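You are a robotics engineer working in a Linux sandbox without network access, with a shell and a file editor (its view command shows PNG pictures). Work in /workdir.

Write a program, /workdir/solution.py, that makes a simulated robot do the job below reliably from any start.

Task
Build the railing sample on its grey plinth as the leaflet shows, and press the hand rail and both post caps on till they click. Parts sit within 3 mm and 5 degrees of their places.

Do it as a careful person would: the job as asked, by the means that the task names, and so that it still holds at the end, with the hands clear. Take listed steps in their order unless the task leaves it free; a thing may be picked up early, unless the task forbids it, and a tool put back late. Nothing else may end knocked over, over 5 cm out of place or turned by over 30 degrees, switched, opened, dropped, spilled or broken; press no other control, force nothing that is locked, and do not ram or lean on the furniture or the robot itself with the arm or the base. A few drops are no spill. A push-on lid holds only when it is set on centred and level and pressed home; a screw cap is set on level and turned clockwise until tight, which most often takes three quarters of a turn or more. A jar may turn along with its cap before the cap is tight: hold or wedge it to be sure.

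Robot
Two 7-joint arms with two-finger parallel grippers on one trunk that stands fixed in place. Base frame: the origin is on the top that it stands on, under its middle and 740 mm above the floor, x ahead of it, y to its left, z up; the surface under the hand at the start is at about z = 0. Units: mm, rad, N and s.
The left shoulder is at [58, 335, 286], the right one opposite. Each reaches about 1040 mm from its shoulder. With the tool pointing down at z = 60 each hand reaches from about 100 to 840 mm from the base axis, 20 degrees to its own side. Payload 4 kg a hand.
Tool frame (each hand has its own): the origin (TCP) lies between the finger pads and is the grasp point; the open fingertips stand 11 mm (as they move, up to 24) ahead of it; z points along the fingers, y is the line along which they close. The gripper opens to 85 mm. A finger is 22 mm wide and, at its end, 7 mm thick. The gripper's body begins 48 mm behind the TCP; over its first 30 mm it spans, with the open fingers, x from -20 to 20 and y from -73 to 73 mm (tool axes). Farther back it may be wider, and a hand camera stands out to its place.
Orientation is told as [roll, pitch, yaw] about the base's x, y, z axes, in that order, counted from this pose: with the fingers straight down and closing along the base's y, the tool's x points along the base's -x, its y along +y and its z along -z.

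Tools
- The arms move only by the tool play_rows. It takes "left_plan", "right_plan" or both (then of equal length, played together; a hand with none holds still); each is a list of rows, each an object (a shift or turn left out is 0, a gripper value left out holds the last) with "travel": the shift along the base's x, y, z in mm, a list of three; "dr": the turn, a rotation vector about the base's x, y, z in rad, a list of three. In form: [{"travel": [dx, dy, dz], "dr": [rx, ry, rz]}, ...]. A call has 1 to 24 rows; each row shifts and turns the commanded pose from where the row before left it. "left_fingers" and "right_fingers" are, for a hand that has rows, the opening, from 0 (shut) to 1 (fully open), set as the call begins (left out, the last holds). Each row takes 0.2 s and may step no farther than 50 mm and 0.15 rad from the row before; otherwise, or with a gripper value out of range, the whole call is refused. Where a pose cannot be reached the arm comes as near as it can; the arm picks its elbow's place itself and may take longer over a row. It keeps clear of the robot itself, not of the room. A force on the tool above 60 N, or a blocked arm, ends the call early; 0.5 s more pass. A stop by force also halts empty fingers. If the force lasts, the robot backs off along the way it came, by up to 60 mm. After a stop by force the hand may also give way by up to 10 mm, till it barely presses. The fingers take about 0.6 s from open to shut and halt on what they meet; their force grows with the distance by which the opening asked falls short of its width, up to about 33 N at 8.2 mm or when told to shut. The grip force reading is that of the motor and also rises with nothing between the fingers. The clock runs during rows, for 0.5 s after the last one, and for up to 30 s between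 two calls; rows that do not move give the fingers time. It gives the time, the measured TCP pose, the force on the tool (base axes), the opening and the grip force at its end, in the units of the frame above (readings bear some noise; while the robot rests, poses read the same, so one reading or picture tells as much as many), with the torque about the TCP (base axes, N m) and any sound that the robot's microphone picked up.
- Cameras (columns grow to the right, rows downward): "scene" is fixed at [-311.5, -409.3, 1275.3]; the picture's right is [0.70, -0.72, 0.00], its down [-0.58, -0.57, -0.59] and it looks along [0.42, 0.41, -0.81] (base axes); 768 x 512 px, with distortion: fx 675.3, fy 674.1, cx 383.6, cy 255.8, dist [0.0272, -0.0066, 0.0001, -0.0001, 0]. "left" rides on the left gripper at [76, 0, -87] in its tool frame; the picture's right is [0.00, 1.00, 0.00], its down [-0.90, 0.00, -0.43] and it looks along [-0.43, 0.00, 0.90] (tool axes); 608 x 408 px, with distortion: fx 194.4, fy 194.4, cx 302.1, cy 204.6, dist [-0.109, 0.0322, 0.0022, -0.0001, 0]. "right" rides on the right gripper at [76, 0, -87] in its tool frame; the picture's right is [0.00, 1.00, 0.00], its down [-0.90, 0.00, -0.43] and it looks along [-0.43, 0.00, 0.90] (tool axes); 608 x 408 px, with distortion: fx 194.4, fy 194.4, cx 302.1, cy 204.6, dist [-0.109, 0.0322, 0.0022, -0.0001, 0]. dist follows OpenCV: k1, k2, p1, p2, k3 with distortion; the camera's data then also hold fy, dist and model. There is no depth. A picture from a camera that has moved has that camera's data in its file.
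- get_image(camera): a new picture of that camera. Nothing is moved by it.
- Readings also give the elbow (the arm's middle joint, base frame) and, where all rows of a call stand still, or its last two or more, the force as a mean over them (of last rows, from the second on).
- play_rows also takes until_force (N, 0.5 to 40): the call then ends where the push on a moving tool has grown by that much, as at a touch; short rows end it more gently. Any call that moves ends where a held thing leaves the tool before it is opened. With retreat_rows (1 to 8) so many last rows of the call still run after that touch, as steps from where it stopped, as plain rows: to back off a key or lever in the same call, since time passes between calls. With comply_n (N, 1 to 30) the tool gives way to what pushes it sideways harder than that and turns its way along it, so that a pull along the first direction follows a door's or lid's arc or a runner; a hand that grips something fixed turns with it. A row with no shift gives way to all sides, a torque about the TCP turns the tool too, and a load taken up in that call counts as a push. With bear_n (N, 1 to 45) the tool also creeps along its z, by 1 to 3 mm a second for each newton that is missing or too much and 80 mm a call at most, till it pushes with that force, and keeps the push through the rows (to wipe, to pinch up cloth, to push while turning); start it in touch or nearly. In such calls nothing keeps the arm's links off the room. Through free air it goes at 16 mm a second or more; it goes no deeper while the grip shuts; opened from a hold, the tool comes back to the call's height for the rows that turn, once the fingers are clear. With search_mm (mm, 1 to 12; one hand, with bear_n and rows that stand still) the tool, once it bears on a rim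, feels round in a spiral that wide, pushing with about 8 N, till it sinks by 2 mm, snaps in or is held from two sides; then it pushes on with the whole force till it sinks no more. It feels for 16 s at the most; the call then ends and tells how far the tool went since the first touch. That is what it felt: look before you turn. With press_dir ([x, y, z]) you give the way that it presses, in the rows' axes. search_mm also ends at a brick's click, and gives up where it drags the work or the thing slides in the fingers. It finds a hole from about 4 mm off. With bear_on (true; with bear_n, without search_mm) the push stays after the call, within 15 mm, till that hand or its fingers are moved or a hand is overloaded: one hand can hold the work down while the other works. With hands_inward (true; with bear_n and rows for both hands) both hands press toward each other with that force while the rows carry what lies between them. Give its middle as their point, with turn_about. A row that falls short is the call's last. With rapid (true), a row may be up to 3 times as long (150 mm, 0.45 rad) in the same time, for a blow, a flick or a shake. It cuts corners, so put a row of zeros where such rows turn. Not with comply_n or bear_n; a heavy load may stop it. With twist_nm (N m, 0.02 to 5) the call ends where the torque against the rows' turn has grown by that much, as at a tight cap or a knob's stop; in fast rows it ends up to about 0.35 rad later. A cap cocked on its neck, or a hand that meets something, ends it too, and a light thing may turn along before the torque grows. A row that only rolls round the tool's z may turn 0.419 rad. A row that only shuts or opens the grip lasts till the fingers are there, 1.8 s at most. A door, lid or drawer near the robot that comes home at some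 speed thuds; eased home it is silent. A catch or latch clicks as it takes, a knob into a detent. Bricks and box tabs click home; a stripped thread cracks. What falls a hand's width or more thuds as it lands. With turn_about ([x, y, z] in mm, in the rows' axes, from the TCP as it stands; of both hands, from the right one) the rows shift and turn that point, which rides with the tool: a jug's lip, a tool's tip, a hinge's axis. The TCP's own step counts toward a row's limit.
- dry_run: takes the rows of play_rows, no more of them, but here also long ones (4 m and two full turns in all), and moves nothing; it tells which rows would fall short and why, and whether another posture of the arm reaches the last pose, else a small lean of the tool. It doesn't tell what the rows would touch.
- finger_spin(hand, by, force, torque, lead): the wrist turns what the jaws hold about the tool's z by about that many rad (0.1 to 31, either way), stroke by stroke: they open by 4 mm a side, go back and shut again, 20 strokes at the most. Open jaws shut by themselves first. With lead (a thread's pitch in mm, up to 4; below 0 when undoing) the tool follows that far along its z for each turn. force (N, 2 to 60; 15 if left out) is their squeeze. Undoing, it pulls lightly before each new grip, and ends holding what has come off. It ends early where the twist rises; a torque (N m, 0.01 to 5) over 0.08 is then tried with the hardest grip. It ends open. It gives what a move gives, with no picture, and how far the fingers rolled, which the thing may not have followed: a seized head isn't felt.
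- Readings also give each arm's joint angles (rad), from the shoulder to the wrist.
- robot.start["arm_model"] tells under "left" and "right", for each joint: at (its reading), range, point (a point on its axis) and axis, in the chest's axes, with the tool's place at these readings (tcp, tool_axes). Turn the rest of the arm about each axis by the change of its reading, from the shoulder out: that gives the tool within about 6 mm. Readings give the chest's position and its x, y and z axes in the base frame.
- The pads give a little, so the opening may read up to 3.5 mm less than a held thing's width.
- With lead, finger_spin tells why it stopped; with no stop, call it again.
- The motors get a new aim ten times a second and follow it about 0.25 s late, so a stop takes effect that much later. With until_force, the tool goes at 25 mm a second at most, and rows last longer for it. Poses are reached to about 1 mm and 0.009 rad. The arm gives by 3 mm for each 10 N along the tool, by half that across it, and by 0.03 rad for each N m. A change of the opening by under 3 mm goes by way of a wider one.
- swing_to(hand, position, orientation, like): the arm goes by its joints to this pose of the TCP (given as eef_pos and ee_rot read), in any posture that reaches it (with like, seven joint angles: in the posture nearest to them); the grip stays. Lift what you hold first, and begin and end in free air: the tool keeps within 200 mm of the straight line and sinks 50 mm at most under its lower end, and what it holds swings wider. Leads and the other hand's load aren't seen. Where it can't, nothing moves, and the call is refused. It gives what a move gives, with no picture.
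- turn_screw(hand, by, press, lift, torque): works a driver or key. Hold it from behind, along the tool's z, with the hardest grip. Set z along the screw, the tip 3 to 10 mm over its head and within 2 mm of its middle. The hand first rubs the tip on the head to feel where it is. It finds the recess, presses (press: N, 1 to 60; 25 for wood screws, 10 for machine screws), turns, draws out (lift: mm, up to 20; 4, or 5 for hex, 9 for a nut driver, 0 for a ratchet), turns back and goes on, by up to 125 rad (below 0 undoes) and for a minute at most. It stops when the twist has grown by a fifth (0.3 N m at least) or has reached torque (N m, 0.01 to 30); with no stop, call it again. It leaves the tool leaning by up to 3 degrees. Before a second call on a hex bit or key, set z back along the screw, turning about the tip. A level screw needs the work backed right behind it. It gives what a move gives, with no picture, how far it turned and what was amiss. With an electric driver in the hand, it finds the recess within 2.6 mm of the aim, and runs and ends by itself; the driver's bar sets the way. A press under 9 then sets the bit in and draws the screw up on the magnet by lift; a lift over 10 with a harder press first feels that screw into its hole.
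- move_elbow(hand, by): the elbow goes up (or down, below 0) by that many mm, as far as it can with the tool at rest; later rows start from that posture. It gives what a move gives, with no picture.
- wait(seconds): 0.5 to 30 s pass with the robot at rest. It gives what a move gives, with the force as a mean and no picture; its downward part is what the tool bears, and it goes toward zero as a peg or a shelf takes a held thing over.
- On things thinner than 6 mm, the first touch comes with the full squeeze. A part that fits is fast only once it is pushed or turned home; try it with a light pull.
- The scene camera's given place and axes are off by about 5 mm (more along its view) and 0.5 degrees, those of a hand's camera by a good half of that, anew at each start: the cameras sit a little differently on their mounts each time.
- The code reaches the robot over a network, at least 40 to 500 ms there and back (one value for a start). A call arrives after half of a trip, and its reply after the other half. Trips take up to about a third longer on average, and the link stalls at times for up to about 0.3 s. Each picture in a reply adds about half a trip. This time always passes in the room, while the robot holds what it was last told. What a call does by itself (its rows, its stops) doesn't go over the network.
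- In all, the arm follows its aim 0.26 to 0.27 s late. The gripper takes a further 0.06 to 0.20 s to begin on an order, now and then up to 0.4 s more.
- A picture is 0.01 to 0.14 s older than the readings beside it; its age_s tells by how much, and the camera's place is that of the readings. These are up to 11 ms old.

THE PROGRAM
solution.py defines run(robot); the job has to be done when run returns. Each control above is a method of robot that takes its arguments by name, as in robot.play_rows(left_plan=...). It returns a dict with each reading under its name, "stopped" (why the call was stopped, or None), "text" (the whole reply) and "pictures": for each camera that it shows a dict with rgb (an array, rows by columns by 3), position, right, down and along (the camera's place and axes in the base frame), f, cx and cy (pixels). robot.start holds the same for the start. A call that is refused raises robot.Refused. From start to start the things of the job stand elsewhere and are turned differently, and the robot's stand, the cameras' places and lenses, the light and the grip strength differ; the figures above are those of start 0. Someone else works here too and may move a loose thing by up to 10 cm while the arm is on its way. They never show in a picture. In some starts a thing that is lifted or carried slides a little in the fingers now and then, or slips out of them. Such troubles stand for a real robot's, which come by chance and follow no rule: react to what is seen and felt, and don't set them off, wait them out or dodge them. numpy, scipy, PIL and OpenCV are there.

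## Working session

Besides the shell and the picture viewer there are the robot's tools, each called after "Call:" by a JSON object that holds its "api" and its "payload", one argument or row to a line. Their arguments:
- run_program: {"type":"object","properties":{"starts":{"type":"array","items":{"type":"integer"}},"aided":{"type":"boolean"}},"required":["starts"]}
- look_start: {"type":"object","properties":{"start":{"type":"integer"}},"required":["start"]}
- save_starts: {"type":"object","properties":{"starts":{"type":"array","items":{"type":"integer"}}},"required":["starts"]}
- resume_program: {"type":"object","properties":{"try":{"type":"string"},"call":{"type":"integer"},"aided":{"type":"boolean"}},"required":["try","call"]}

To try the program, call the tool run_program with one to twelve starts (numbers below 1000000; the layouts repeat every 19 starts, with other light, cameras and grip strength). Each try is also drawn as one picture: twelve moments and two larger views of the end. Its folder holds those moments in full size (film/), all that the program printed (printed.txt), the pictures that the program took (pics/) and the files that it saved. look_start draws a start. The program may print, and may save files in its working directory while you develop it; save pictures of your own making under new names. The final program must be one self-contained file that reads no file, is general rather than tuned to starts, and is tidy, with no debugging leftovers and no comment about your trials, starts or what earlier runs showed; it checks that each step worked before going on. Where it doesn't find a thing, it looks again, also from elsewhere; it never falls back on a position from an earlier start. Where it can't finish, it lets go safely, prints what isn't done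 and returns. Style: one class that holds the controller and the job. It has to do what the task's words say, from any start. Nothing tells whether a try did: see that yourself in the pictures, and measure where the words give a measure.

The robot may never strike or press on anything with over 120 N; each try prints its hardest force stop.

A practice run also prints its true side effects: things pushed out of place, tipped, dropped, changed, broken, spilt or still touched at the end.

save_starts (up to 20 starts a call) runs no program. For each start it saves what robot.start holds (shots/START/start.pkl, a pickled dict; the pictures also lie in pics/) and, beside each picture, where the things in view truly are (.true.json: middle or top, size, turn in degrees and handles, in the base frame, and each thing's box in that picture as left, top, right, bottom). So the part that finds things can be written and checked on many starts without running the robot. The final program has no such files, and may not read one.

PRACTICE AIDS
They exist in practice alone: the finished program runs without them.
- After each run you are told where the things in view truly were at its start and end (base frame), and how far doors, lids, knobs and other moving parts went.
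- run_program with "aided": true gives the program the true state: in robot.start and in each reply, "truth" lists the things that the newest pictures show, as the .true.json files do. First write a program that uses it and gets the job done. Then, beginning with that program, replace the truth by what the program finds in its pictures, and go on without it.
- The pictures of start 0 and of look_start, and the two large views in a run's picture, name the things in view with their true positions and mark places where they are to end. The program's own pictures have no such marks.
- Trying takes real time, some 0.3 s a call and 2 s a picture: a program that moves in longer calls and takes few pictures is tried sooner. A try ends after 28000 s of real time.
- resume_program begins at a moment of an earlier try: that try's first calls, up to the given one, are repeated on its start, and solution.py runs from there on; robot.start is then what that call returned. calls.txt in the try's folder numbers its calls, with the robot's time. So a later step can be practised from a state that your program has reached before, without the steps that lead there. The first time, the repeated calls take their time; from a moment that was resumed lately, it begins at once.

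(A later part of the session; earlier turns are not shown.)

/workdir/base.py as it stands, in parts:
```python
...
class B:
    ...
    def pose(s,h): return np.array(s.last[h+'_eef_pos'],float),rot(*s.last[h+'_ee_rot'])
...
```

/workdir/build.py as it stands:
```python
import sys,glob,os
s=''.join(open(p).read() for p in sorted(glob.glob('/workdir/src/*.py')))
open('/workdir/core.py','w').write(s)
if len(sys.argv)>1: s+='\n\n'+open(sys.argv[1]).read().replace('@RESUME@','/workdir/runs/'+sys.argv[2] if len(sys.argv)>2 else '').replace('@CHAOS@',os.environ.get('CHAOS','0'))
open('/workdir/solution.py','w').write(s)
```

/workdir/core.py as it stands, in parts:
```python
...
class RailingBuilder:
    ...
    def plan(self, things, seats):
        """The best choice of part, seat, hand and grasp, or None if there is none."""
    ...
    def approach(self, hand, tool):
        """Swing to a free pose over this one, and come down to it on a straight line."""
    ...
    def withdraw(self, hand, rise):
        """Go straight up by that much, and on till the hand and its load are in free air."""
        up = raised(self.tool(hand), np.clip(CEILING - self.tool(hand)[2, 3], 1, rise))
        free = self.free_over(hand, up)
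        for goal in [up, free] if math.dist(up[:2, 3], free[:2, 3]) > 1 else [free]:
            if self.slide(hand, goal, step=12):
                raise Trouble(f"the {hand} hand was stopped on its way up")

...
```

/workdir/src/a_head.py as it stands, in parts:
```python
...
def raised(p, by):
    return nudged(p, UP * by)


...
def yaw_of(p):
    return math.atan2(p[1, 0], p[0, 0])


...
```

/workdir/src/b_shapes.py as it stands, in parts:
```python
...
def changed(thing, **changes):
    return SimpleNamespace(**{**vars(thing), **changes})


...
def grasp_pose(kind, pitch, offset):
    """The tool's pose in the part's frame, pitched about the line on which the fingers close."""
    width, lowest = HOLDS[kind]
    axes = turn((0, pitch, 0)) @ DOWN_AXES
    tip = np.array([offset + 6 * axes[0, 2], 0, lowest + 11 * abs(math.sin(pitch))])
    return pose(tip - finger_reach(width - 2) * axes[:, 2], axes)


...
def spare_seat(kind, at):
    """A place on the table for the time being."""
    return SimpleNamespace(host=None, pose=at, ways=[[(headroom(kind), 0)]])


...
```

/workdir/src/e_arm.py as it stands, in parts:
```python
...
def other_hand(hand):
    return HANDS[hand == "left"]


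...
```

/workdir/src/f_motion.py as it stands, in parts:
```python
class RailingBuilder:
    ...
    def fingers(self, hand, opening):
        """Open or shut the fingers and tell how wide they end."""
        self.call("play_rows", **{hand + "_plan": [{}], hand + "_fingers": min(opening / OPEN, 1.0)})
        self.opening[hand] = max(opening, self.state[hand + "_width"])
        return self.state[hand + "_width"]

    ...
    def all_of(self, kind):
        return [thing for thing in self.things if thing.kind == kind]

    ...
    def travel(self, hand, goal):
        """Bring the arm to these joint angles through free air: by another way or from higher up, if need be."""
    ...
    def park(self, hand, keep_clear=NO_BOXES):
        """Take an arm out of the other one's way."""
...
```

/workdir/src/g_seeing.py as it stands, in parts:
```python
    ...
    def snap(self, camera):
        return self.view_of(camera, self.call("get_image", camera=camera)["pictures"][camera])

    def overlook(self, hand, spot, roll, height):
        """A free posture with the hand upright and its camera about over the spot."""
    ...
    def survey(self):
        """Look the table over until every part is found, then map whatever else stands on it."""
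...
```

```bash
cd /workdir && awk '/PICK.*top rail/,0' runs/025_start67/log.txt | grep -E "PICK|INSERT|SITS|TROUBLE|PROBE|SLID|SETDOWN|DRAG|LOOK|FOUND|REFUSED|END|fit hand rail" | head -90 | cut -c1-200
```

```text
PICK #458 top rail left (333.1 522.3 0.0) pitch 0.0 open 44 44 to (384.1 169.5 168.6) cost 1.2 cpu 200
PROBE #487 top rail at 17.3 True (1.3 0.0 0.0)(0.0 -0.0 -0.0)
INSERT #489 top rail True (1.0 -0.6 -0.5)(0.2 0.1 0.1) clicked False
SITS #492 top rail (2.4 -0.6 0.1)(0.0 -0.4 -0.1) True
DRAG #492 hand rail left ['(264.3 634.0 73.6)', '(264.3 634.0 33.6)', '(239.3 590.7 33.6)'] (-0.2 0.2 -1.0)
TROUBLE #501 the hand rail had to be drawn into the open
LOOK #502 [[261.0, 623.0]]
FOUND [('hand rail', '(240.1 582.1 12.3)', '(-0.0 -0.0 1.0)')]
PICK #506 hand rail left (240.1 582.1 0.0) pitch 0.0 open 58 58 to (384.3 168.7 176.3) cost 1.7 cpu 233
  #509 fit hand rail (-0.0 0.1 -0.0)(0.0 -0.0 -0.0) sup 0.95 gaps 0.00 seen 89
  #515 fit hand rail (0.0 0.2 -1.5)(-0.1 -0.4 0.1) sup 0.90 gaps 0.00 seen 52
TROUBLE #519 the hand rail slipped out of the fingers at (299.3 408.3 142.6)
LOOK #520 [[300.0, 409.0]]
FOUND [('hand rail', '(229.0 431.4 12.3)', '(-0.0 0.0 1.0)'), ('cap', '(182.2 326.5 15.2)', '(-0.0 0.0 1.0)')]
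PICK #528 hand rail left (229.0 431.4 -0.0) pitch -0.4 open 58 58 to (384.1 169.6 176.3) cost 4.4 cpu 265
  #531 fit hand rail (15.1 4.2 0.0)(0.0 0.0 -0.1) sup 0.94 gaps 0.00 seen 70
TROUBLE #531 the hand rail has been moved at (227.9 437.8 121.4)
PICK #532 hand rail left (222.3 445.5 0.0) pitch -0.4 open 58 58 to (384.1 169.6 176.3) cost 3.6 cpu 266
  #535 fit hand rail (1.2 -0.0 0.0)(0.0 0.0 0.1) sup 0.87 gaps 0.00 seen 72
  #541 fit hand rail (0.0 -0.0 1.1)(0.0 0.1 -0.2) sup 0.84 gaps 0.00 seen 63
  #554 fit hand rail (0.1 0.1 -20.1)(-0.0 0.0 -0.2) sup 0.62 gaps 0.00 seen 73
  #554 fit hand rail (-0.0 -0.2 0.3)(0.0 3.7 -0.0) sup 0.89 gaps 0.00 seen 61
SLID #554 hand rail still 0.31 True (-0.0 -0.2 0.3)(0.0 3.7 -0.0)
TROUBLE #555 the hand rail has slid in the fingers at (383.0 173.9 260.0)
SETDOWN #555 hand rail (270.0 220.0 0.0) (0.0 0.0 1.0)
  #563 fit hand rail (1.8 -1.1 0.0)(0.0 -0.0 0.1) sup 0.84 gaps 0.00 seen 77
PICK #564 hand rail left (268.9 218.2 0.0) pitch -0.2 open 58 58 to (384.7 169.8 176.2) cost 2.9 cpu 276
  #567 fit hand rail (17.8 -0.1 0.0)(-0.0 0.0 -0.0) sup 0.87 gaps 0.00 seen 82
TROUBLE #567 the hand rail has been moved at (268.6 215.3 120.2)
PICK #568 hand rail left (268.9 235.9 0.0) pitch -0.4 open 58 58 to (384.7 169.8 176.2) cost 3.1 cpu 278
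  #571 fit hand rail (-14.6 0.1 0.0)(-0.0 0.0 -0.0) sup 0.97 gaps 0.00 seen 70
TROUBLE #571 the hand rail has been moved at (268.9 229.5 120.9)
PICK #572 hand rail right (268.8 221.4 0.0) pitch 0.0 open 58 58 to (384.7 169.8 176.2) cost 3.5 cpu 280
  #579 fit hand rail (-0.1 -0.2 0.0)(0.0 -0.0 0.0) sup 0.80 gaps 0.00 seen 89
  #585 fit hand rail (-0.0 -0.1 0.8)(0.0 -0.2 -0.1) sup 0.94 gaps 0.00 seen 57
  #597 fit hand rail FAILED sup 0.25 gaps 0.00 seen 57
  #597 fit hand rail (4.3 0.0 1.0)(0.0 -8.9 -0.1) sup 0.96 gaps 0.00 seen 60
SLID #597 hand rail still 0.30 True (4.3 0.0 1.0)(0.0 -8.9 -0.1)
TROUBLE #598 the hand rail has slid in the fingers at (384.6 170.9 256.7)
SETDOWN #598 hand rail (270.0 220.0 0.0) (0.0 0.0 1.0)
  #604 fit hand rail (27.9 -0.0 0.0)(0.0 -0.0 0.1) sup 0.96 gaps 0.00 seen 78
PICK #605 hand rail right (270.0 247.9 0.0) pitch 0.0 open 58 58 to (384.5 169.5 176.0) cost 3.7 cpu 297
  #608 fit hand rail (-4.1 0.1 0.0)(0.0 -0.0 0.0) sup 0.81 gaps 0.00 seen 92
  #614 fit hand rail (-0.0 -0.1 1.1)(0.0 -0.1 0.2) sup 0.95 gaps 0.00 seen 56
  #627 fit hand rail FAILED sup 0.29 gaps 0.00 seen 56
  #627 fit hand rail (-1.9 -0.3 -3.1)(0.1 8.6 -0.3) sup 0.93 gaps 0.00 seen 53
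SLID #627 hand rail still 0.33 True (-1.9 -0.3 -3.1)(0.1 8.6 -0.3)
PROBE #661 hand rail at 27.3 False (0.0 0.0 0.0)(-0.0 -0.0 0.0)
INSERT #661 hand rail False (-1.9 1.4 29.7)(0.3 0.0 0.0) clicked False
  #663 fit hand rail FAILED sup 0.23 gaps 0.00 seen 53
  #663 fit hand rail (-0.5 0.0 -3.2)(-0.0 8.7 0.0) sup 0.92 gaps 0.00 seen 54
SLID #663 hand rail still 0.26 True (-0.5 0.0 -3.2)(-0.0 8.7 0.0)
  #672 fit hand rail FAILED sup 0.30 gaps 0.00 seen 54
  #672 fit hand rail (-0.2 0.1 -1.7)(-0.0 6.5 -0.0) sup 0.85 gaps 0.00 seen 62
SLID #672 hand rail still 0.30 True (-0.2 0.1 -1.7)(-0.0 6.5 -0.0)
PROBE #684 hand rail at 32.5 True (0.9 0.9 0.0)(0.0 -0.0 -0.0)
  #686 fit hand rail FAILED sup 0.22 gaps 0.00 seen 62
  #686 fit hand rail (0.4 0.0 -3.0)(-0.1 6.7 -0.2) sup 0.61 gaps 0.00 seen 71
SLID #686 hand rail still 0.27 True (0.4 0.0 -3.0)(-0.1 6.7 -0.2)
PROBE #720 hand rail at 26.9 False (0.0 -0.0 0.0)(0.0 -0.0 -0.0)
INSERT #720 hand rail False (-1.1 1.7 28.9)(0.0 0.0 0.1) clicked False
TROUBLE #721 the hand rail does not go on at (382.3 134.2 252.5)
SETDOWN #721 hand rail (270.0 220.0 0.0) (0.0 0.0 1.0)
  #724 fit hand rail FAILED sup 0.23 gaps 0.00 seen 71
  #724 fit hand rail (-0.4 -0.2 -2.6)(0.1 8.6 0.3) sup 0.73 gaps 0.00 seen 65
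SLID #724 hand rail still 0.27 True (-0.4 -0.2 -2.6)(0.1 8.6 0.3)
  #729 fit hand rail (-21.2 0.1 0.0)(-0.0 0.0 0.2) sup 0.95 gaps 0.00 seen 70
PICK #730 hand rail right (269.9 198.8 0.0) pitch 0.2 open 58 58 to (384.5 169.5 176.1) cost 3.1 cpu 317
  #733 fit hand rail (4.0 -0.2 0.0)(0.0 -0.0 -0.1) sup 0.86 gaps 0.00 seen 92
  #739 fit hand rail (-0.5 -0.1 0.9)(0.0 -0.2 -0.2) sup 0.84 gaps 0.00 seen 65
  #752 fit hand rail (-0.0 -0.1 1.7)(0.0 -0.0 -0.1) sup 0.49 gaps 0.00 seen 64
  #752 fit hand rail (-3.1 -0.2 -0.5)(0.0 -4.5 0.1) sup 0.88 gaps 0.00 seen 62
SLID #752 hand rail still 0.39 True (-3.1 -0.2 -0.5)(0.0 -4.5 0.1)
PROBE #756 hand rail at 36.6 True (1.3 0.0 0.0)(-0.0 0.0 0.0)
  #758 fit hand rail FAILED sup 0.19 gaps 0.00 seen 62
  #758 fit hand rail (8.8 -0.2 1.3)(0.1 -8.2 0.0) sup 0.92 gaps 0.00 seen 54
SLID #758 hand rail still 0.27 True (8.8 -0.2 1.3)(0.1 -8.2 0.0)
PROBE #762 hand rail at 30.6 True (1.3 0.0 0.0)(-0.0 0.0 0.0)
  #764 fit hand rail FAILED sup 0.22 gaps 0.00 seen 54
  #764 fit hand rail (2.7 0.4 1.4)(-0.1 -8.3 0.1) sup 0.96 gaps 0.00 seen 61
SLID #764 hand rail still 0.30 True (2.7 0.4 1.4)(-0.1 -8.3 0.1)
INSERT #764 hand rail False (2.6 -0.0 28.2)(-0.0 -8.2 -0.2) clicked False
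  #774 fit hand rail FAILED sup 0.33 gaps 0.00 seen 61
  #774 fit hand rail (-0.1 0.2 0.9)(-0.1 -5.2 -0.0) sup 0.95 gaps 0.00 seen 64
SLID #774 hand rail still 0.31 True (-0.1 0.2 0.9)(-0.1 -5.2 -0.0)
PROBE #810 hand rail at 9.8 False (0.0 0.0 0.0)(0.0 -0.0 0.0)
INSERT #810 hand rail False (-0.0 2.5 9.7)(-0.1 -0.1 -0.1) clicked False
TROUBLE #811 the hand rail does not go on at (385.0 169.9 258.3)
SETDOWN #811 hand rail (270.0 220.0 0.0) (0.0 0.0 1.0)
  #819 fit hand rail (15.9 -0.1 0.0)(0.0 -0.0 -0.4) sup 0.92 gaps 0.00 seen 77
```

```bash
cd /workdir && cat src/c_vision.py
```

```text
# ---------------------------------------------------------------------------- fitting models to pictures

def project(view, points):
    """Pixels of base-frame points, the points in the camera's frame, and which are in the picture."""
    local = (points - view.camera[:3, 3]) @ view.camera[:3, :3]
    flat = local[..., :2] / np.maximum(local[..., 2:], 1.0)
    x, y = flat[..., 0], flat[..., 1]
    r2 = np.minimum(x * x + y * y, 9.0)
    k1, k2, p1, p2, k3 = view.dist
    gain = 1 + r2 * (k1 + r2 * (k2 + r2 * k3))
    bent = np.stack([x * gain + 2 * p1 * x * y + p2 * (r2 + 2 * x * x),
                     y * gain + 2 * p2 * x * y + p1 * (r2 + 2 * y * y)], -1)
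    pixels = bent * view.focal + view.centre
    size = np.array(view.image.shape[1::-1])
    inside = (local[..., 2] > 20) & (pixels > 4).all(-1) & (pixels < size - 5).all(-1)
    return pixels, local, inside


def look_up(image, pixels):
    """Interpolated picture values at an array of pixels."""
    shape = pixels.shape[:-1]
    count = int(np.prod(shape))
    grid = np.zeros((count // 1024 + 1, 1024, 2), np.float32)
    grid.reshape(-1, 2)[:count] = pixels.reshape(-1, 2)
    values = cv2.remap(image, grid, None, cv2.INTER_LINEAR, borderMode=cv2.BORDER_REPLICATE)
    return values.reshape((-1,) + image.shape[2:])[:count].reshape(shape + image.shape[2:])


def hidden(eye, points, boxes):
    """Which points lie behind one of the boxes as seen from the eye."""
    rays = points - eye
    lengths = np.linalg.norm(rays, axis=1)
    rays = rays / lengths[:, None]
    middle = unit(rays.mean(0))
    to_box = boxes[:, :3] - eye
    distance = np.linalg.norm(to_box, axis=1)
    radius = np.linalg.norm(boxes[:, 3:6], axis=1)
    spread = math.acos(min(1.0, (rays @ middle).min())) + np.arcsin(np.minimum(radius / distance, 1))
    near = (np.arccos(np.clip(unit(to_box) @ middle, -1, 1)) < spread) | (distance < radius)
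    boxes = boxes[near & (distance - radius < lengths.max())]
    axes = boxes[:, 6:].reshape(-1, 3, 3)
    origin = np.einsum("bi,bij->bj", eye - boxes[:, :3], axes)[:, None]
    rate = 1 / (rays @ axes + 1e-9)
    half = np.maximum(boxes[:, None, 3:6] - 0.15, 0.01) * np.abs(rate)
    enter = (-origin * rate - half).max(-1)
    leave = (-origin * rate + half).min(-1)
    return ((enter < leave) & (leave > 0) & (enter < lengths - 0.8)).any(0)


def visible_edges(view, thing, boxes):
    """The model's edge points that the view should show, with their normals in the picture."""
    shape, axes, eye = thing.shape, thing.pose[:3, :3], view.camera[:3, 3]
    to_eye = unit(apply(inverse(thing.pose), eye) - shape.points)
    facing = np.einsum("nfk,nk->nf", shape.normals, to_eye)
    outline = facing[:, 0] * facing[:, 1] < 0
    keep = np.flatnonzero(outline | (~shape.smooth & (facing.min(1) > 0)))
    points = apply(thing.pose, shape.points[keep])
    pixels, local, seen = project(view, points)
    if seen.any():
        seen[seen] = ~hidden(eye, points[seen], np.vstack([boxes, view.own_boxes]))
    keep, points, pixels, local = keep[seen], points[seen], pixels[seen], local[seen]
    slopes = np.stack([project(view, points + 0.1 * step)[0] - pixels for step in np.eye(3)], -1) * 10
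    along = np.einsum("nij,nj->ni", slopes, shape.tangents[keep] @ axes.T)
    normals = unit(along[:, ::-1] * [1, -1])
    length = np.linalg.norm(along, axis=1) * shape.lengths[keep]
    return SimpleNamespace(index=keep, points=points, pixels=pixels, normals=normals, outline=outline[keep],
                           gradient=np.einsum("ni,nij->nj", normals, slopes),
                           weight=np.minimum(length / 4, 1.0), range=local[:, 2])


def match_edges(view, edges, reach):
    """For each edge point the offset along its normal to the picture's edge, and that edge's strength."""
    steps = np.arange(-reach - 1.5, reach + 1.6, 0.5)
    line = edges.pixels[:, None] + edges.normals[:, None] * steps[:, None]
    side = edges.normals[:, None, ::-1] * [1.3, -1.3]
    profile = sum(look_up(view.image, line + k * side) for k in (-1, 0, 1)) / 3
    redness = 450 * (profile[..., :1] - profile[..., 1:2]) / (profile.sum(-1, keepdims=True) + 60)  # blind to shadows
    profile = np.concatenate([profile, redness], -1)
    change = np.linalg.norm(profile[:, 3:] - profile[:, :-3], axis=-1) / 1.5
    places = (steps[3:] + steps[:-3]) / 2
    inner = change[:, 1:-1]
    peak = (inner >= change[:, :-2]) & (inner > change[:, 2:])
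    merit = peak * np.sqrt(inner) * np.exp(-0.5 * (places[1:-1] / (0.7 * reach)) ** 2)
    best, rows = merit.argmax(1) + 1, np.arange(len(change))
    before, top, after = (change[rows, best + k] for k in (-1, 0, 1))
    fine = 0.25 * (before - after) / np.minimum(before - 2 * top + after, -1e-6)
    return places[best] + np.clip(fine, -0.5, 0.5), top * peak[rows, best - 1]


def edge_weights(edges, offset, strength, reach):
    """Trust in each match: low for faint edges, far ones, and ones that crowd another model edge."""
    across, along = (np.abs(way @ edges.pixels.T - (way * edges.pixels).sum(1, keepdims=True))
                     for way in (edges.normals, edges.normals[:, ::-1] * [1, -1]))
    rival = (across > 0.7) & (across < 3) & (along < 3) & (np.abs(edges.normals @ edges.normals.T) > 0.9)
    return (edges.weight * np.clip((strength - 1.5) / 8, 0, 1) * np.where(rival.any(1), 0.3, 1.0)
            / (1 + (offset / (0.3 * reach)) ** 2) ** 2)


def refine(things, views, others=(), reaches=(6, 4, 2.5, 2), mounts=None):
    """Fit the things' poses to the views.

    thing.doubt holds the prior's deviations: three of shift and three of turn, along thing.doubt_axes.
    Each view may be a little off.  With mounts, the cameras' seats on the hands are fitted too.
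    """
    size = 6 * (len(things) + len(views) + len(HANDS))
    prior = np.zeros((size, size))
    for i, thing in enumerate(things):
        axes = np.kron(np.eye(2), thing.doubt_axes)
        prior[6 * i:6 * i + 6, 6 * i:6 * i + 6] = axes @ np.diag(np.power(thing.doubt, -2.0)) @ axes.T
    seat = np.array([2.5, 2.5, 5, 0.005, 0.005, 0.005]) * (1 if mounts else 1e-3)
    rest = np.r_[np.tile(np.repeat((0.3, 0.001), 3), len(views)), np.tile(seat, len(HANDS))]
    prior[6 * len(things):, 6 * len(things):] = np.diag(rest ** -2.0)
    total, earlier = np.zeros((2, size))
    if mounts:
        earlier[-12:] = np.ravel([(mounts[hand][:3, 3], turn_between(np.eye(4), mounts[hand])) for hand in HANDS])
    first = [view.camera for view in views]
    for reach in reaches:
        boxes = boxes_of([*things, *others])
        normal, pull = prior.copy(), -prior @ (total + earlier)
        for j, view in enumerate(views):
            for i, thing in enumerate(things):
                edges = visible_edges(view, thing, boxes)
                if len(edges.points) < 4:
                    continue
                span = max(2.0, reach * min(1.0, 200 / edges.range.mean()))
                offset, strength = match_edges(view, edges, span)
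                weight = edge_weights(edges, offset, strength, span) * 2
                grad, axes = edges.gradient, view.camera[:3, :3]
                by_camera = -np.c_[grad @ axes, np.cross(edges.points - view.camera[:3, 3], grad) @ axes]
                rows = np.c_[grad, np.cross(edges.points - thing.pose[:3, 3], grad), by_camera, by_camera]
                slots = [i, len(things) + j, len(things) + len(views) + (view.hand == "right")]
                at = (6 * np.array(slots)[:, None] + np.arange(6)).ravel()
                normal[np.ix_(at, at)] += rows.T @ (rows * weight[:, None])
                pull[at] += rows.T @ (weight * offset)
        step = np.linalg.solve(normal, pull)
        total += step
        for thing, move in zip(things, step.reshape(-1, 6)):
            thing.pose = nudged(thing.pose, move[:3], move[3:])
        shifts = [pose(move[:3], turn(move[3:])) for move in total.reshape(-1, 6)[len(things):]]
        seats = dict(zip(HANDS, shifts[len(views):]))
        for view, camera, shift in zip(views, first, shifts):
            view.camera = camera @ seats.get(view.hand, np.eye(4)) @ shift
    for view, camera in zip(views, first):
        view.camera = camera @ seats.get(view.hand, np.eye(4))
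    for hand in mounts or ():
        mounts[hand] = mounts[hand] @ seats[hand]
```

```bash
cd /workdir && awk '/PICK #532/,/PROBE #661/' runs/025_start67/log.txt | cut -c1-170 | head -120
```

```text
PICK #532 hand rail left (222.3 445.5 0.0) pitch -0.4 open 58 58 to (384.1 169.6 176.3) cost 3.6 cpu 266
  #533 1086s  l fingers=58 > (227.9 436.6 165.4) F(0.4 0.3 0.6) w 58.5 
  #534 1088s sw l  > (221.4 452.2 121.3) F(0.1 -0.2 0.6) w 58.5 
  #535 fit hand rail (1.2 -0.0 0.0)(0.0 0.0 0.1) sup 0.87 gaps 0.00 seen 72
  #536 1093s  l uf=6 d=(-0.2 1.2 -70.0) > (221.2 452.3 51.4) F(0.1 -0.1 0.6) w 58.5 
  #537 1093s  l uf=6 d=(-0.2 0.8 0.0) > (220.8 453.9 51.5) F(0.3 -0.2 0.1) w 58.5 
  #538 1094s  l uf=6 d=(0.2 -0.8 -0.1) > (220.6 453.4 51.5) F(0.0 -0.7 -1.1) w 58.5 
  #539 1096s  l uf=5 d=(0.4 -0.3 -21.4) > (222.7 451.8 29.7) F(0.2 0.8 -0.2) w 58.5 
  #540 1098s  l fingers=0 > (222.7 451.9 29.9) F(0.3 -0.1 -0.2) w 42.1 
  #541 fit hand rail (0.0 -0.0 1.1)(0.0 0.1 -0.2) sup 0.84 gaps 0.00 seen 63
  #542 1099s  l uf=15 d=(0.0 0.0 14.0) > (221.1 453.0 43.7) F(-0.1 -0.4 -1.6) w 42.1 
  #543 1105s  l d=(69.6 -117.8 193.0) > (291.3 334.4 235.3) F(0.1 -0.9 -0.4) w 42.1 
  #544 1110s  l d=(93.5 -160.7 23.0) > (384.6 176.4 260.2) F(0.0 -0.8 -0.9) w 42.1 
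HOLD #545 hand rail still 0.88 False (0.0 -0.0 0.0)(-0.0 -0.0 -0.0)
  #545 fit plinth FAILED sup 0.00 gaps 0.00 seen 0
  #546 1112s  l d=(70.0 6.7 20.0) > (455.1 181.6 277.3) F(0.5 -0.4 -2.4) w 42.1 
  #548 1115s  l d=(-70.0 -6.7 -20.0) > (384.3 175.6 258.2) F(0.1 0.9 -0.6) w 42.1 
  #548 fit plinth (0.2 -0.6 -0.1)(0.0 0.0 -0.0) sup 0.82 gaps 0.04 seen 147
HOLD #549 hand rail still 0.87 False (0.0 -0.0 0.0)(-0.0 -0.0 -0.0)
  #549 fit top rail FAILED sup 0.00 gaps 0.00 seen 0
  #550 1118s  l uf=6 d=(0.6 0.2 -16.1) > (384.9 174.6 242.0) F(-1.2 -1.5 1.1) w 42.1 
  #551 1118s  l uf=6 d=(-0.2 0.2 2.1) > (385.2 175.1 245.0) F(0.3 0.7 0.3) w 42.1 
  #552 1119s  l uf=6 d=(-0.5 -0.3 -0.9) > (384.9 175.6 244.3) F(0.3 -0.5 1.1) w 42.1 
  #553 1121s  l uf=2 d=(-0.2 -0.8 -14.2) > (384.2 175.0 242.9) F(0.1 -0.3 0.6) w 42.1 TOUCH
  #554 fit hand rail (0.1 0.1 -20.1)(-0.0 0.0 -0.2) sup 0.62 gaps 0.00 seen 73
  #554 fit hand rail (-0.0 -0.2 0.3)(0.0 3.7 -0.0) sup 0.89 gaps 0.00 seen 61
SLID #554 hand rail still 0.31 True (-0.0 -0.2 0.3)(0.0 3.7 -0.0)
  #555 1124s  l uf=8 d=(0.2 -2.1 17.1) > (383.0 173.9 260.0) F(0.6 -0.1 -1.6) w 42.1 
TROUBLE #555 the hand rail has slid in the fingers at (383.0 173.9 260.0)
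SETDOWN #555 hand rail (270.0 220.0 0.0) (0.0 0.0 1.0)
  #556 1132s  l d=(-34.9 13.0 -21.6) > (350.4 187.7 239.9) F(-0.5 0.2 -1.1) w 42.1 
  #557 1137s  l d=(-79.3 30.9 -160.6) > (270.2 217.2 77.5) F(-0.2 0.1 -0.5) w 42.1 
  #558 1138s  l d=(-0.1 0.0 -26.0) > (270.1 217.3 52.1) F(-0.1 -0.8 -2.5) w 42.1 
HOLD #559 hand rail still 0.95 False (-0.0 0.0 0.0)(0.0 0.0 -0.0)
  #560 1141s  l uf=5 d=(0.0 0.0 -42.0) > (269.0 216.8 30.1) F(-0.2 0.4 -0.5) w 42.1 TOUCH
  #561 1142s  l fingers=58 > (268.4 217.2 30.2) F(-0.3 0.5 0.8) w 58.2 
  #562 1144s  l d=(-0.6 0.4 60.1) > (269.4 217.7 90.0) F(-0.3 0.6 0.6) w 58.2 
  #563 fit hand rail (1.8 -1.1 0.0)(0.0 -0.0 0.1) sup 0.84 gaps 0.00 seen 77
  #564 1147s  l d=(1.0 0.5 44.8) > (270.6 219.2 134.3) F(-0.3 0.3 0.3) w 58.2 
PICK #564 hand rail left (268.9 218.2 0.0) pitch -0.2 open 58 58 to (384.7 169.8 176.2) cost 2.9 cpu 276
  #565 1148s  l fingers=58 > (270.7 219.1 134.5) F(-0.4 -0.1 -0.5) w 58.2 
  #566 1152s sw l  > (268.6 215.3 120.2) F(0.3 0.0 0.1) w 58.2 
  #567 fit hand rail (17.8 -0.1 0.0)(-0.0 0.0 -0.0) sup 0.87 gaps 0.00 seen 82
TROUBLE #567 the hand rail has been moved at (268.6 215.3 120.2)
  #568 1154s  l d=(-0.3 0.4 44.7) > (270.4 216.2 165.0) F(0.2 -0.4 0.4) w 58.2 
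PICK #568 hand rail left (268.9 235.9 0.0) pitch -0.4 open 58 58 to (384.7 169.8 176.2) cost 3.1 cpu 278
  #569 1156s  l fingers=58 > (270.4 216.2 164.7) F(0.2 1.0 0.1) w 58.2 
  #570 1157s sw l  > (268.9 229.5 120.9) F(-0.9 0.3 0.2) w 58.2 
  #571 fit hand rail (-14.6 0.1 0.0)(-0.0 0.0 -0.0) sup 0.97 gaps 0.00 seen 70
TROUBLE #571 the hand rail has been moved at (268.9 229.5 120.9)
  #572 1160s  l d=(-0.0 0.0 44.5) > (268.8 228.7 165.6) F(-0.8 -0.5 -0.3) w 58.2 
PICK #572 hand rail right (268.8 221.4 0.0) pitch 0.0 open 58 58 to (384.7 169.8 176.2) cost 3.5 cpu 280
  #573 1165s sw l  > (298.9 309.3 280.3) F(0.6 -0.7 -0.4) w 58.2 
  #574 1169s sw l  > (112.9 522.4 450.3) F(0.8 0.1 0.0) w 58.2 
  #575 1170s  r fingers=58 > (145.8 -638.1 400.3) F(-0.2 -0.4 -0.1) w 58.4 
  #576 1182s sw r  > (494.9 -348.5 356.0) F(-0.8 0.2 -0.5) w 58.4 
  #577 1185s sw r  > (250.6 175.2 279.8) F(-0.8 -0.1 0.4) w 58.4 
  #578 1187s sw r  > (269.0 221.4 118.8) F(0.4 -0.3 0.7) w 58.4 
  #579 fit hand rail (-0.1 -0.2 0.0)(0.0 -0.0 0.0) sup 0.80 gaps 0.00 seen 89
  #580 1192s  r uf=6 d=(0.2 -0.1 -70.0) > (268.3 220.6 49.7) F(-0.4 -0.2 0.0) w 58.4 
  #581 1193s  r uf=6 d=(0.7 0.6 -1.0) > (269.0 221.4 48.8) F(0.4 -0.2 -0.4) w 58.4 
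  #582 1194s  r uf=6 d=(-0.0 -0.2 -0.1) > (268.6 220.5 48.3) F(-0.2 0.3 0.4) w 58.4 
  #583 1196s  r uf=5 d=(0.4 0.7 -20.7) > (269.2 222.2 27.2) F(-0.1 0.0 -0.3) w 58.4 
  #584 1197s  r fingers=0 > (269.4 222.3 27.7) F(-0.4 0.9 0.3) w 41.8 
  #585 fit hand rail (-0.0 -0.1 0.8)(0.0 -0.2 -0.1) sup 0.94 gaps 0.00 seen 57
  #586 1199s  r uf=15 d=(0.0 0.0 14.0) > (270.0 222.3 41.6) F(-0.2 -0.9 -0.1) w 41.8 
  #587 1205s  r d=(115.8 -50.3 230.3) > (386.5 173.1 271.6) F(0.6 0.1 -0.5) w 41.8 
  #588 1206s  r d=(-0.1 0.1 -14.1) > (385.5 173.8 259.2) F(-0.6 1.4 -0.7) w 41.8 
HOLD #589 hand rail still 0.90 False (-0.0 0.0 0.0)(0.0 0.0 0.0)
  #589 fit plinth FAILED sup 0.00 gaps 0.00 seen 0
  #590 1208s  r d=(69.9 -1.1 20.0) > (457.1 170.8 276.7) F(-0.5 -0.7 -1.1) w 41.8 
  #592 1210s  r d=(-69.9 1.1 -20.0) > (385.2 171.0 256.9) F(1.0 -0.2 -1.0) w 41.8 
  #592 fit plinth (-0.4 0.3 -0.2)(-0.0 0.0 0.1) sup 0.76 gaps 0.00 seen 223
HOLD #593 hand rail still 0.91 False (-0.0 0.0 0.0)(0.0 0.0 0.0)
  #593 fit top rail FAILED sup 0.00 gaps 0.00 seen 0
  #594 1214s  r uf=6 d=(-0.3 -0.3 -16.2) > (385.6 171.3 243.8) F(0.2 -1.5 3.0) w 41.8 
  #595 1215s  r uf=6 d=(-1.3 -0.7 -2.1) > (385.0 170.9 241.4) F(0.7 0.3 2.9) w 41.8 
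  #596 1220s  r uf=2 d=(0.0 0.0 -14.0) > (385.0 170.7 230.2) F(1.2 0.4 0.3) w 41.8 TOUCH
  #597 fit hand rail FAILED sup 0.25 gaps 0.00 seen 57
  #597 fit hand rail (4.3 0.0 1.0)(0.0 -8.9 -0.1) sup 0.96 gaps 0.00 seen 60
SLID #597 hand rail still 0.30 True (4.3 0.0 1.0)(0.0 -8.9 -0.1)
  #598 1224s  r uf=8 d=(-0.6 -0.3 26.7) > (384.6 170.9 256.7) F(0.6 -0.5 -0.5) w 41.8 
TROUBLE #598 the hand rail has slid in the fingers at (384.6 170.9 256.7)
SETDOWN #598 hand rail (270.0 220.0 0.0) (0.0 0.0 1.0)
  #599 1230s  r d=(-114.3 50.5 -208.0) > (269.5 221.9 49.0) F(0.5 0.5 -1.5) w 41.8 
HOLD #600 hand rail still 0.92 False (-0.0 -0.0 0.0)(-0.0 0.0 -0.0)
  #601 1233s  r uf=5 d=(0.0 0.0 -42.0) > (270.4 223.2 27.1) F(0.3 -0.1 0.6) w 41.8 TOUCH
  #602 1234s  r fingers=58 > (269.8 222.3 26.9) F(0.7 -0.1 0.7) w 58.3 
  #603 1236s  r d=(-0.6 -0.9 59.8) > (269.6 222.5 86.8) F(-0.7 -1.1 -1.0) w 58.3 
  #604 fit hand rail (27.9 -0.0 0.0)(0.0 -0.0 0.1) sup 0.96 gaps 0.00 seen 78
  #605 1239s  r d=(-0.2 0.2 44.9) > (269.3 220.6 132.3) F(-0.9 -0.5 0.0) w 58.3 
PICK #605 hand rail right (270.0 247.9 0.0) pitch 0.0 open 58 58 to (384.5 169.5 176.0) cost 3.7 cpu 297
  #606 1240s  r fingers=58 > (269.5 220.8 132.6) F(-0.3 1.0 0.7) w 58.3 
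  #607 1241s sw r  > (270.1 223.0 119.3) F(-0.2 -0.2 -1.4) w 58.3 
  #608 fit hand rail (-4.1 0.1 0.0)(0.0 -0.0 0.0) sup 0.81 gaps 0.00 seen 92
  #609 1246s  r uf=6 d=(-0.0 -4.1 -70.0) > (270.4 218.0 50.2) F(0.0 -1.4 0.7) w 58.3 
  #610 1247s  r uf=6 d=(-0.3 0.9 -1.5) > (270.1 219.7 48.4) F(-0.1 0.3 -0.1) w 58.3 
  #611 1248s  r uf=6 d=(-0.0 -0.8 0.3) > (270.5 218.4 47.6) F(0.0 0.1 -0.2) w 58.3 
  #612 1250s  r uf=5 d=(-0.4 0.5 -20.0) > (269.8 219.2 26.4) F(-0.5 0.2 0.3) w 58.3 
  #613 1252s  r fingers=0 > (269.8 219.2 26.8) F(-0.5 -0.5 0.7) w 42.0 
  #614 fit hand rail (-0.0 -0.1 1.1)(0.0 -0.1 0.2) sup 0.95 gaps 0.00 seen 56
  #615 1253s  r uf=15 d=(0.0 0.0 14.0) > (269.0 220.2 41.0) F(-0.3 1.1 -1.0) w 42.0 
  #616 1259s  r d=(114.0 -74.0 229.1) > (382.9 145.3 271.6) F(0.2 0.7 -1.3) w 42.0 
  #617 1260s  r d=(-0.2 0.0 -13.9) > (382.0 146.0 256.7) F(0.1 -0.9 -0.9) w 42.0 
HOLD #618 hand rail still 0.93 False (0.0 0.0 0.0)(0.0 0.0 0.0)
  #618 fit plinth FAILED sup 0.00 gaps 0.00 seen 0
  #619 1263s  r d=(69.9 -1.0 20.0) > (452.1 143.5 275.8) F(0.0 -0.4 -0.6) w 42.0 
  #621 1265s  r d=(-69.9 1.0 -20.0) > (382.1 146.5 256.8) F(0.6 -0.4 -1.3) w 42.0 
  #621 fit plinth (-0.4 -0.2 0.1)(0.0 0.0 -0.0) sup 0.79 gaps 0.01 seen 198
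HOLD #622 hand rail still 0.92 False (0.0 0.0 0.0)(0.0 0.0 0.0)
  #622 fit top rail FAILED sup 0.00 gaps 0.00 seen 0
  #623 1269s  r uf=6 d=(0.2 -0.4 -15.9) > (382.4 146.4 243.8) F(0.9 2.5 3.5) w 42.0 
  #624 1270s  r uf=6 d=(1.8 -1.9 -2.9) > (385.1 144.1 240.5) F(0.2 0.9 4.9) w 42.0 
  #625 1270s  r uf=6 d=(-0.9 0.4 0.4) > (384.1 143.8 240.1) F(-0.3 1.3 2.6) w 42.0 
  #626 1274s  r uf=2 d=(0.0 0.0 -14.0) > (384.3 143.8 232.7) F(-0.3 -0.9 -0.8) w 42.0 TOUCH
  #627 fit hand rail FAILED sup 0.29 gaps 0.00 seen 56
  #627 fit hand rail (-1.9 -0.3 -3.1)(0.1 8.6 -0.3) sup 0.93 gaps 0.00 seen 53
SLID #627 hand rail still 0.33 True (-1.9 -0.3 -3.1)(0.1 8.6 -0.3)
  #628 1277s  r uf=2 d=(-0.4 -1.6 -6.5) > (384.2 143.6 233.0) F(0.6 0.4 -1.2) w 42.0 TOUCH
HOLD #629 hand rail still 0.97 False (0.0 0.0 -0.0)(-0.0 -0.0 0.0)
```

View /workdir/runs/025_start67/film.png

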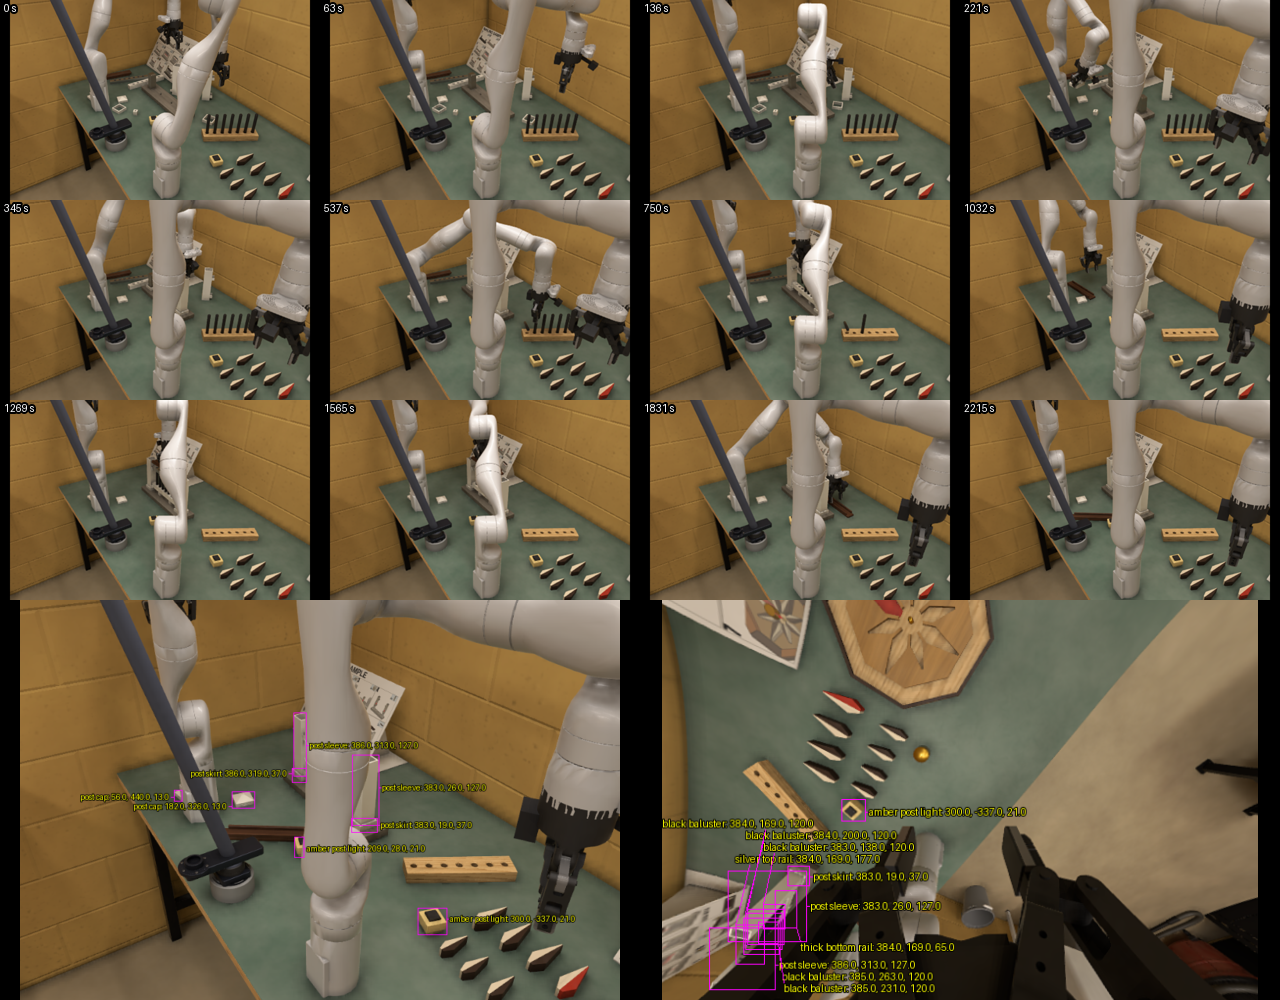

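```bash
cd /workdir && cat > x_data.py <<'E'
import pickle
def pack(v): return changed(v,image=v.image.clip(0,255).astype(np.uint8),open=None)
class Dev(RailingBuilder):
    def calibrate(self,views):
        self.V=views; super().calibrate(views)
def run(robot):
    b=Dev(robot); b.survey(); out=dict(survey=[pack(v) for v in b.V],close=[])
    out['things']=[(t.kind,t.pose.copy()) for t in b.things]
    for t in b.all_of('sleeve')+b.all_of('hand rail'):
        try:
            p=b.plan([t],[spare_seat(t.kind,t.pose)])
            if not p: continue
            b.park(other_hand(p.hand),p.room); b.fingers(p.hand,p.pick.opening)
            if t.kind=='sleeve':
                a=b.overlook(p.hand,t.pose[:2,3],p.pick.chain[0][6],290)
                if a is not None: b.travel(p.hand,a); out['close'].append(('over',t.kind,t.pose,pack(b.snap(p.hand))))
                b.approach(p.hand,raised(p.pick.tools[-1],48)); out['close'].append(('pick',t.kind,t.pose,pack(b.snap(p.hand))))
            else:
                for pitch in (0,-0.4,0.3):
                    tool=p.frame@pose(yaw=yaw_of(p.grasp)-math.pi)@grasp_pose(t.kind,pitch,0)
                    b.approach(p.hand,raised(tool,92)); out['close'].append((pitch,t.kind,t.pose,pack(b.snap(p.hand))))
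            b.withdraw(p.hand,40)
        except (Trouble,robot.Refused) as e: print(e)
    pickle.dump(out,open('data.pkl','wb'))
    print([(k,p[:2,3].round().tolist(),round(math.degrees(yaw_of(p)))) for k,p in out['things'] if k=='sleeve'])
E
python build.py x_data.py
```

```text
(no output)
```

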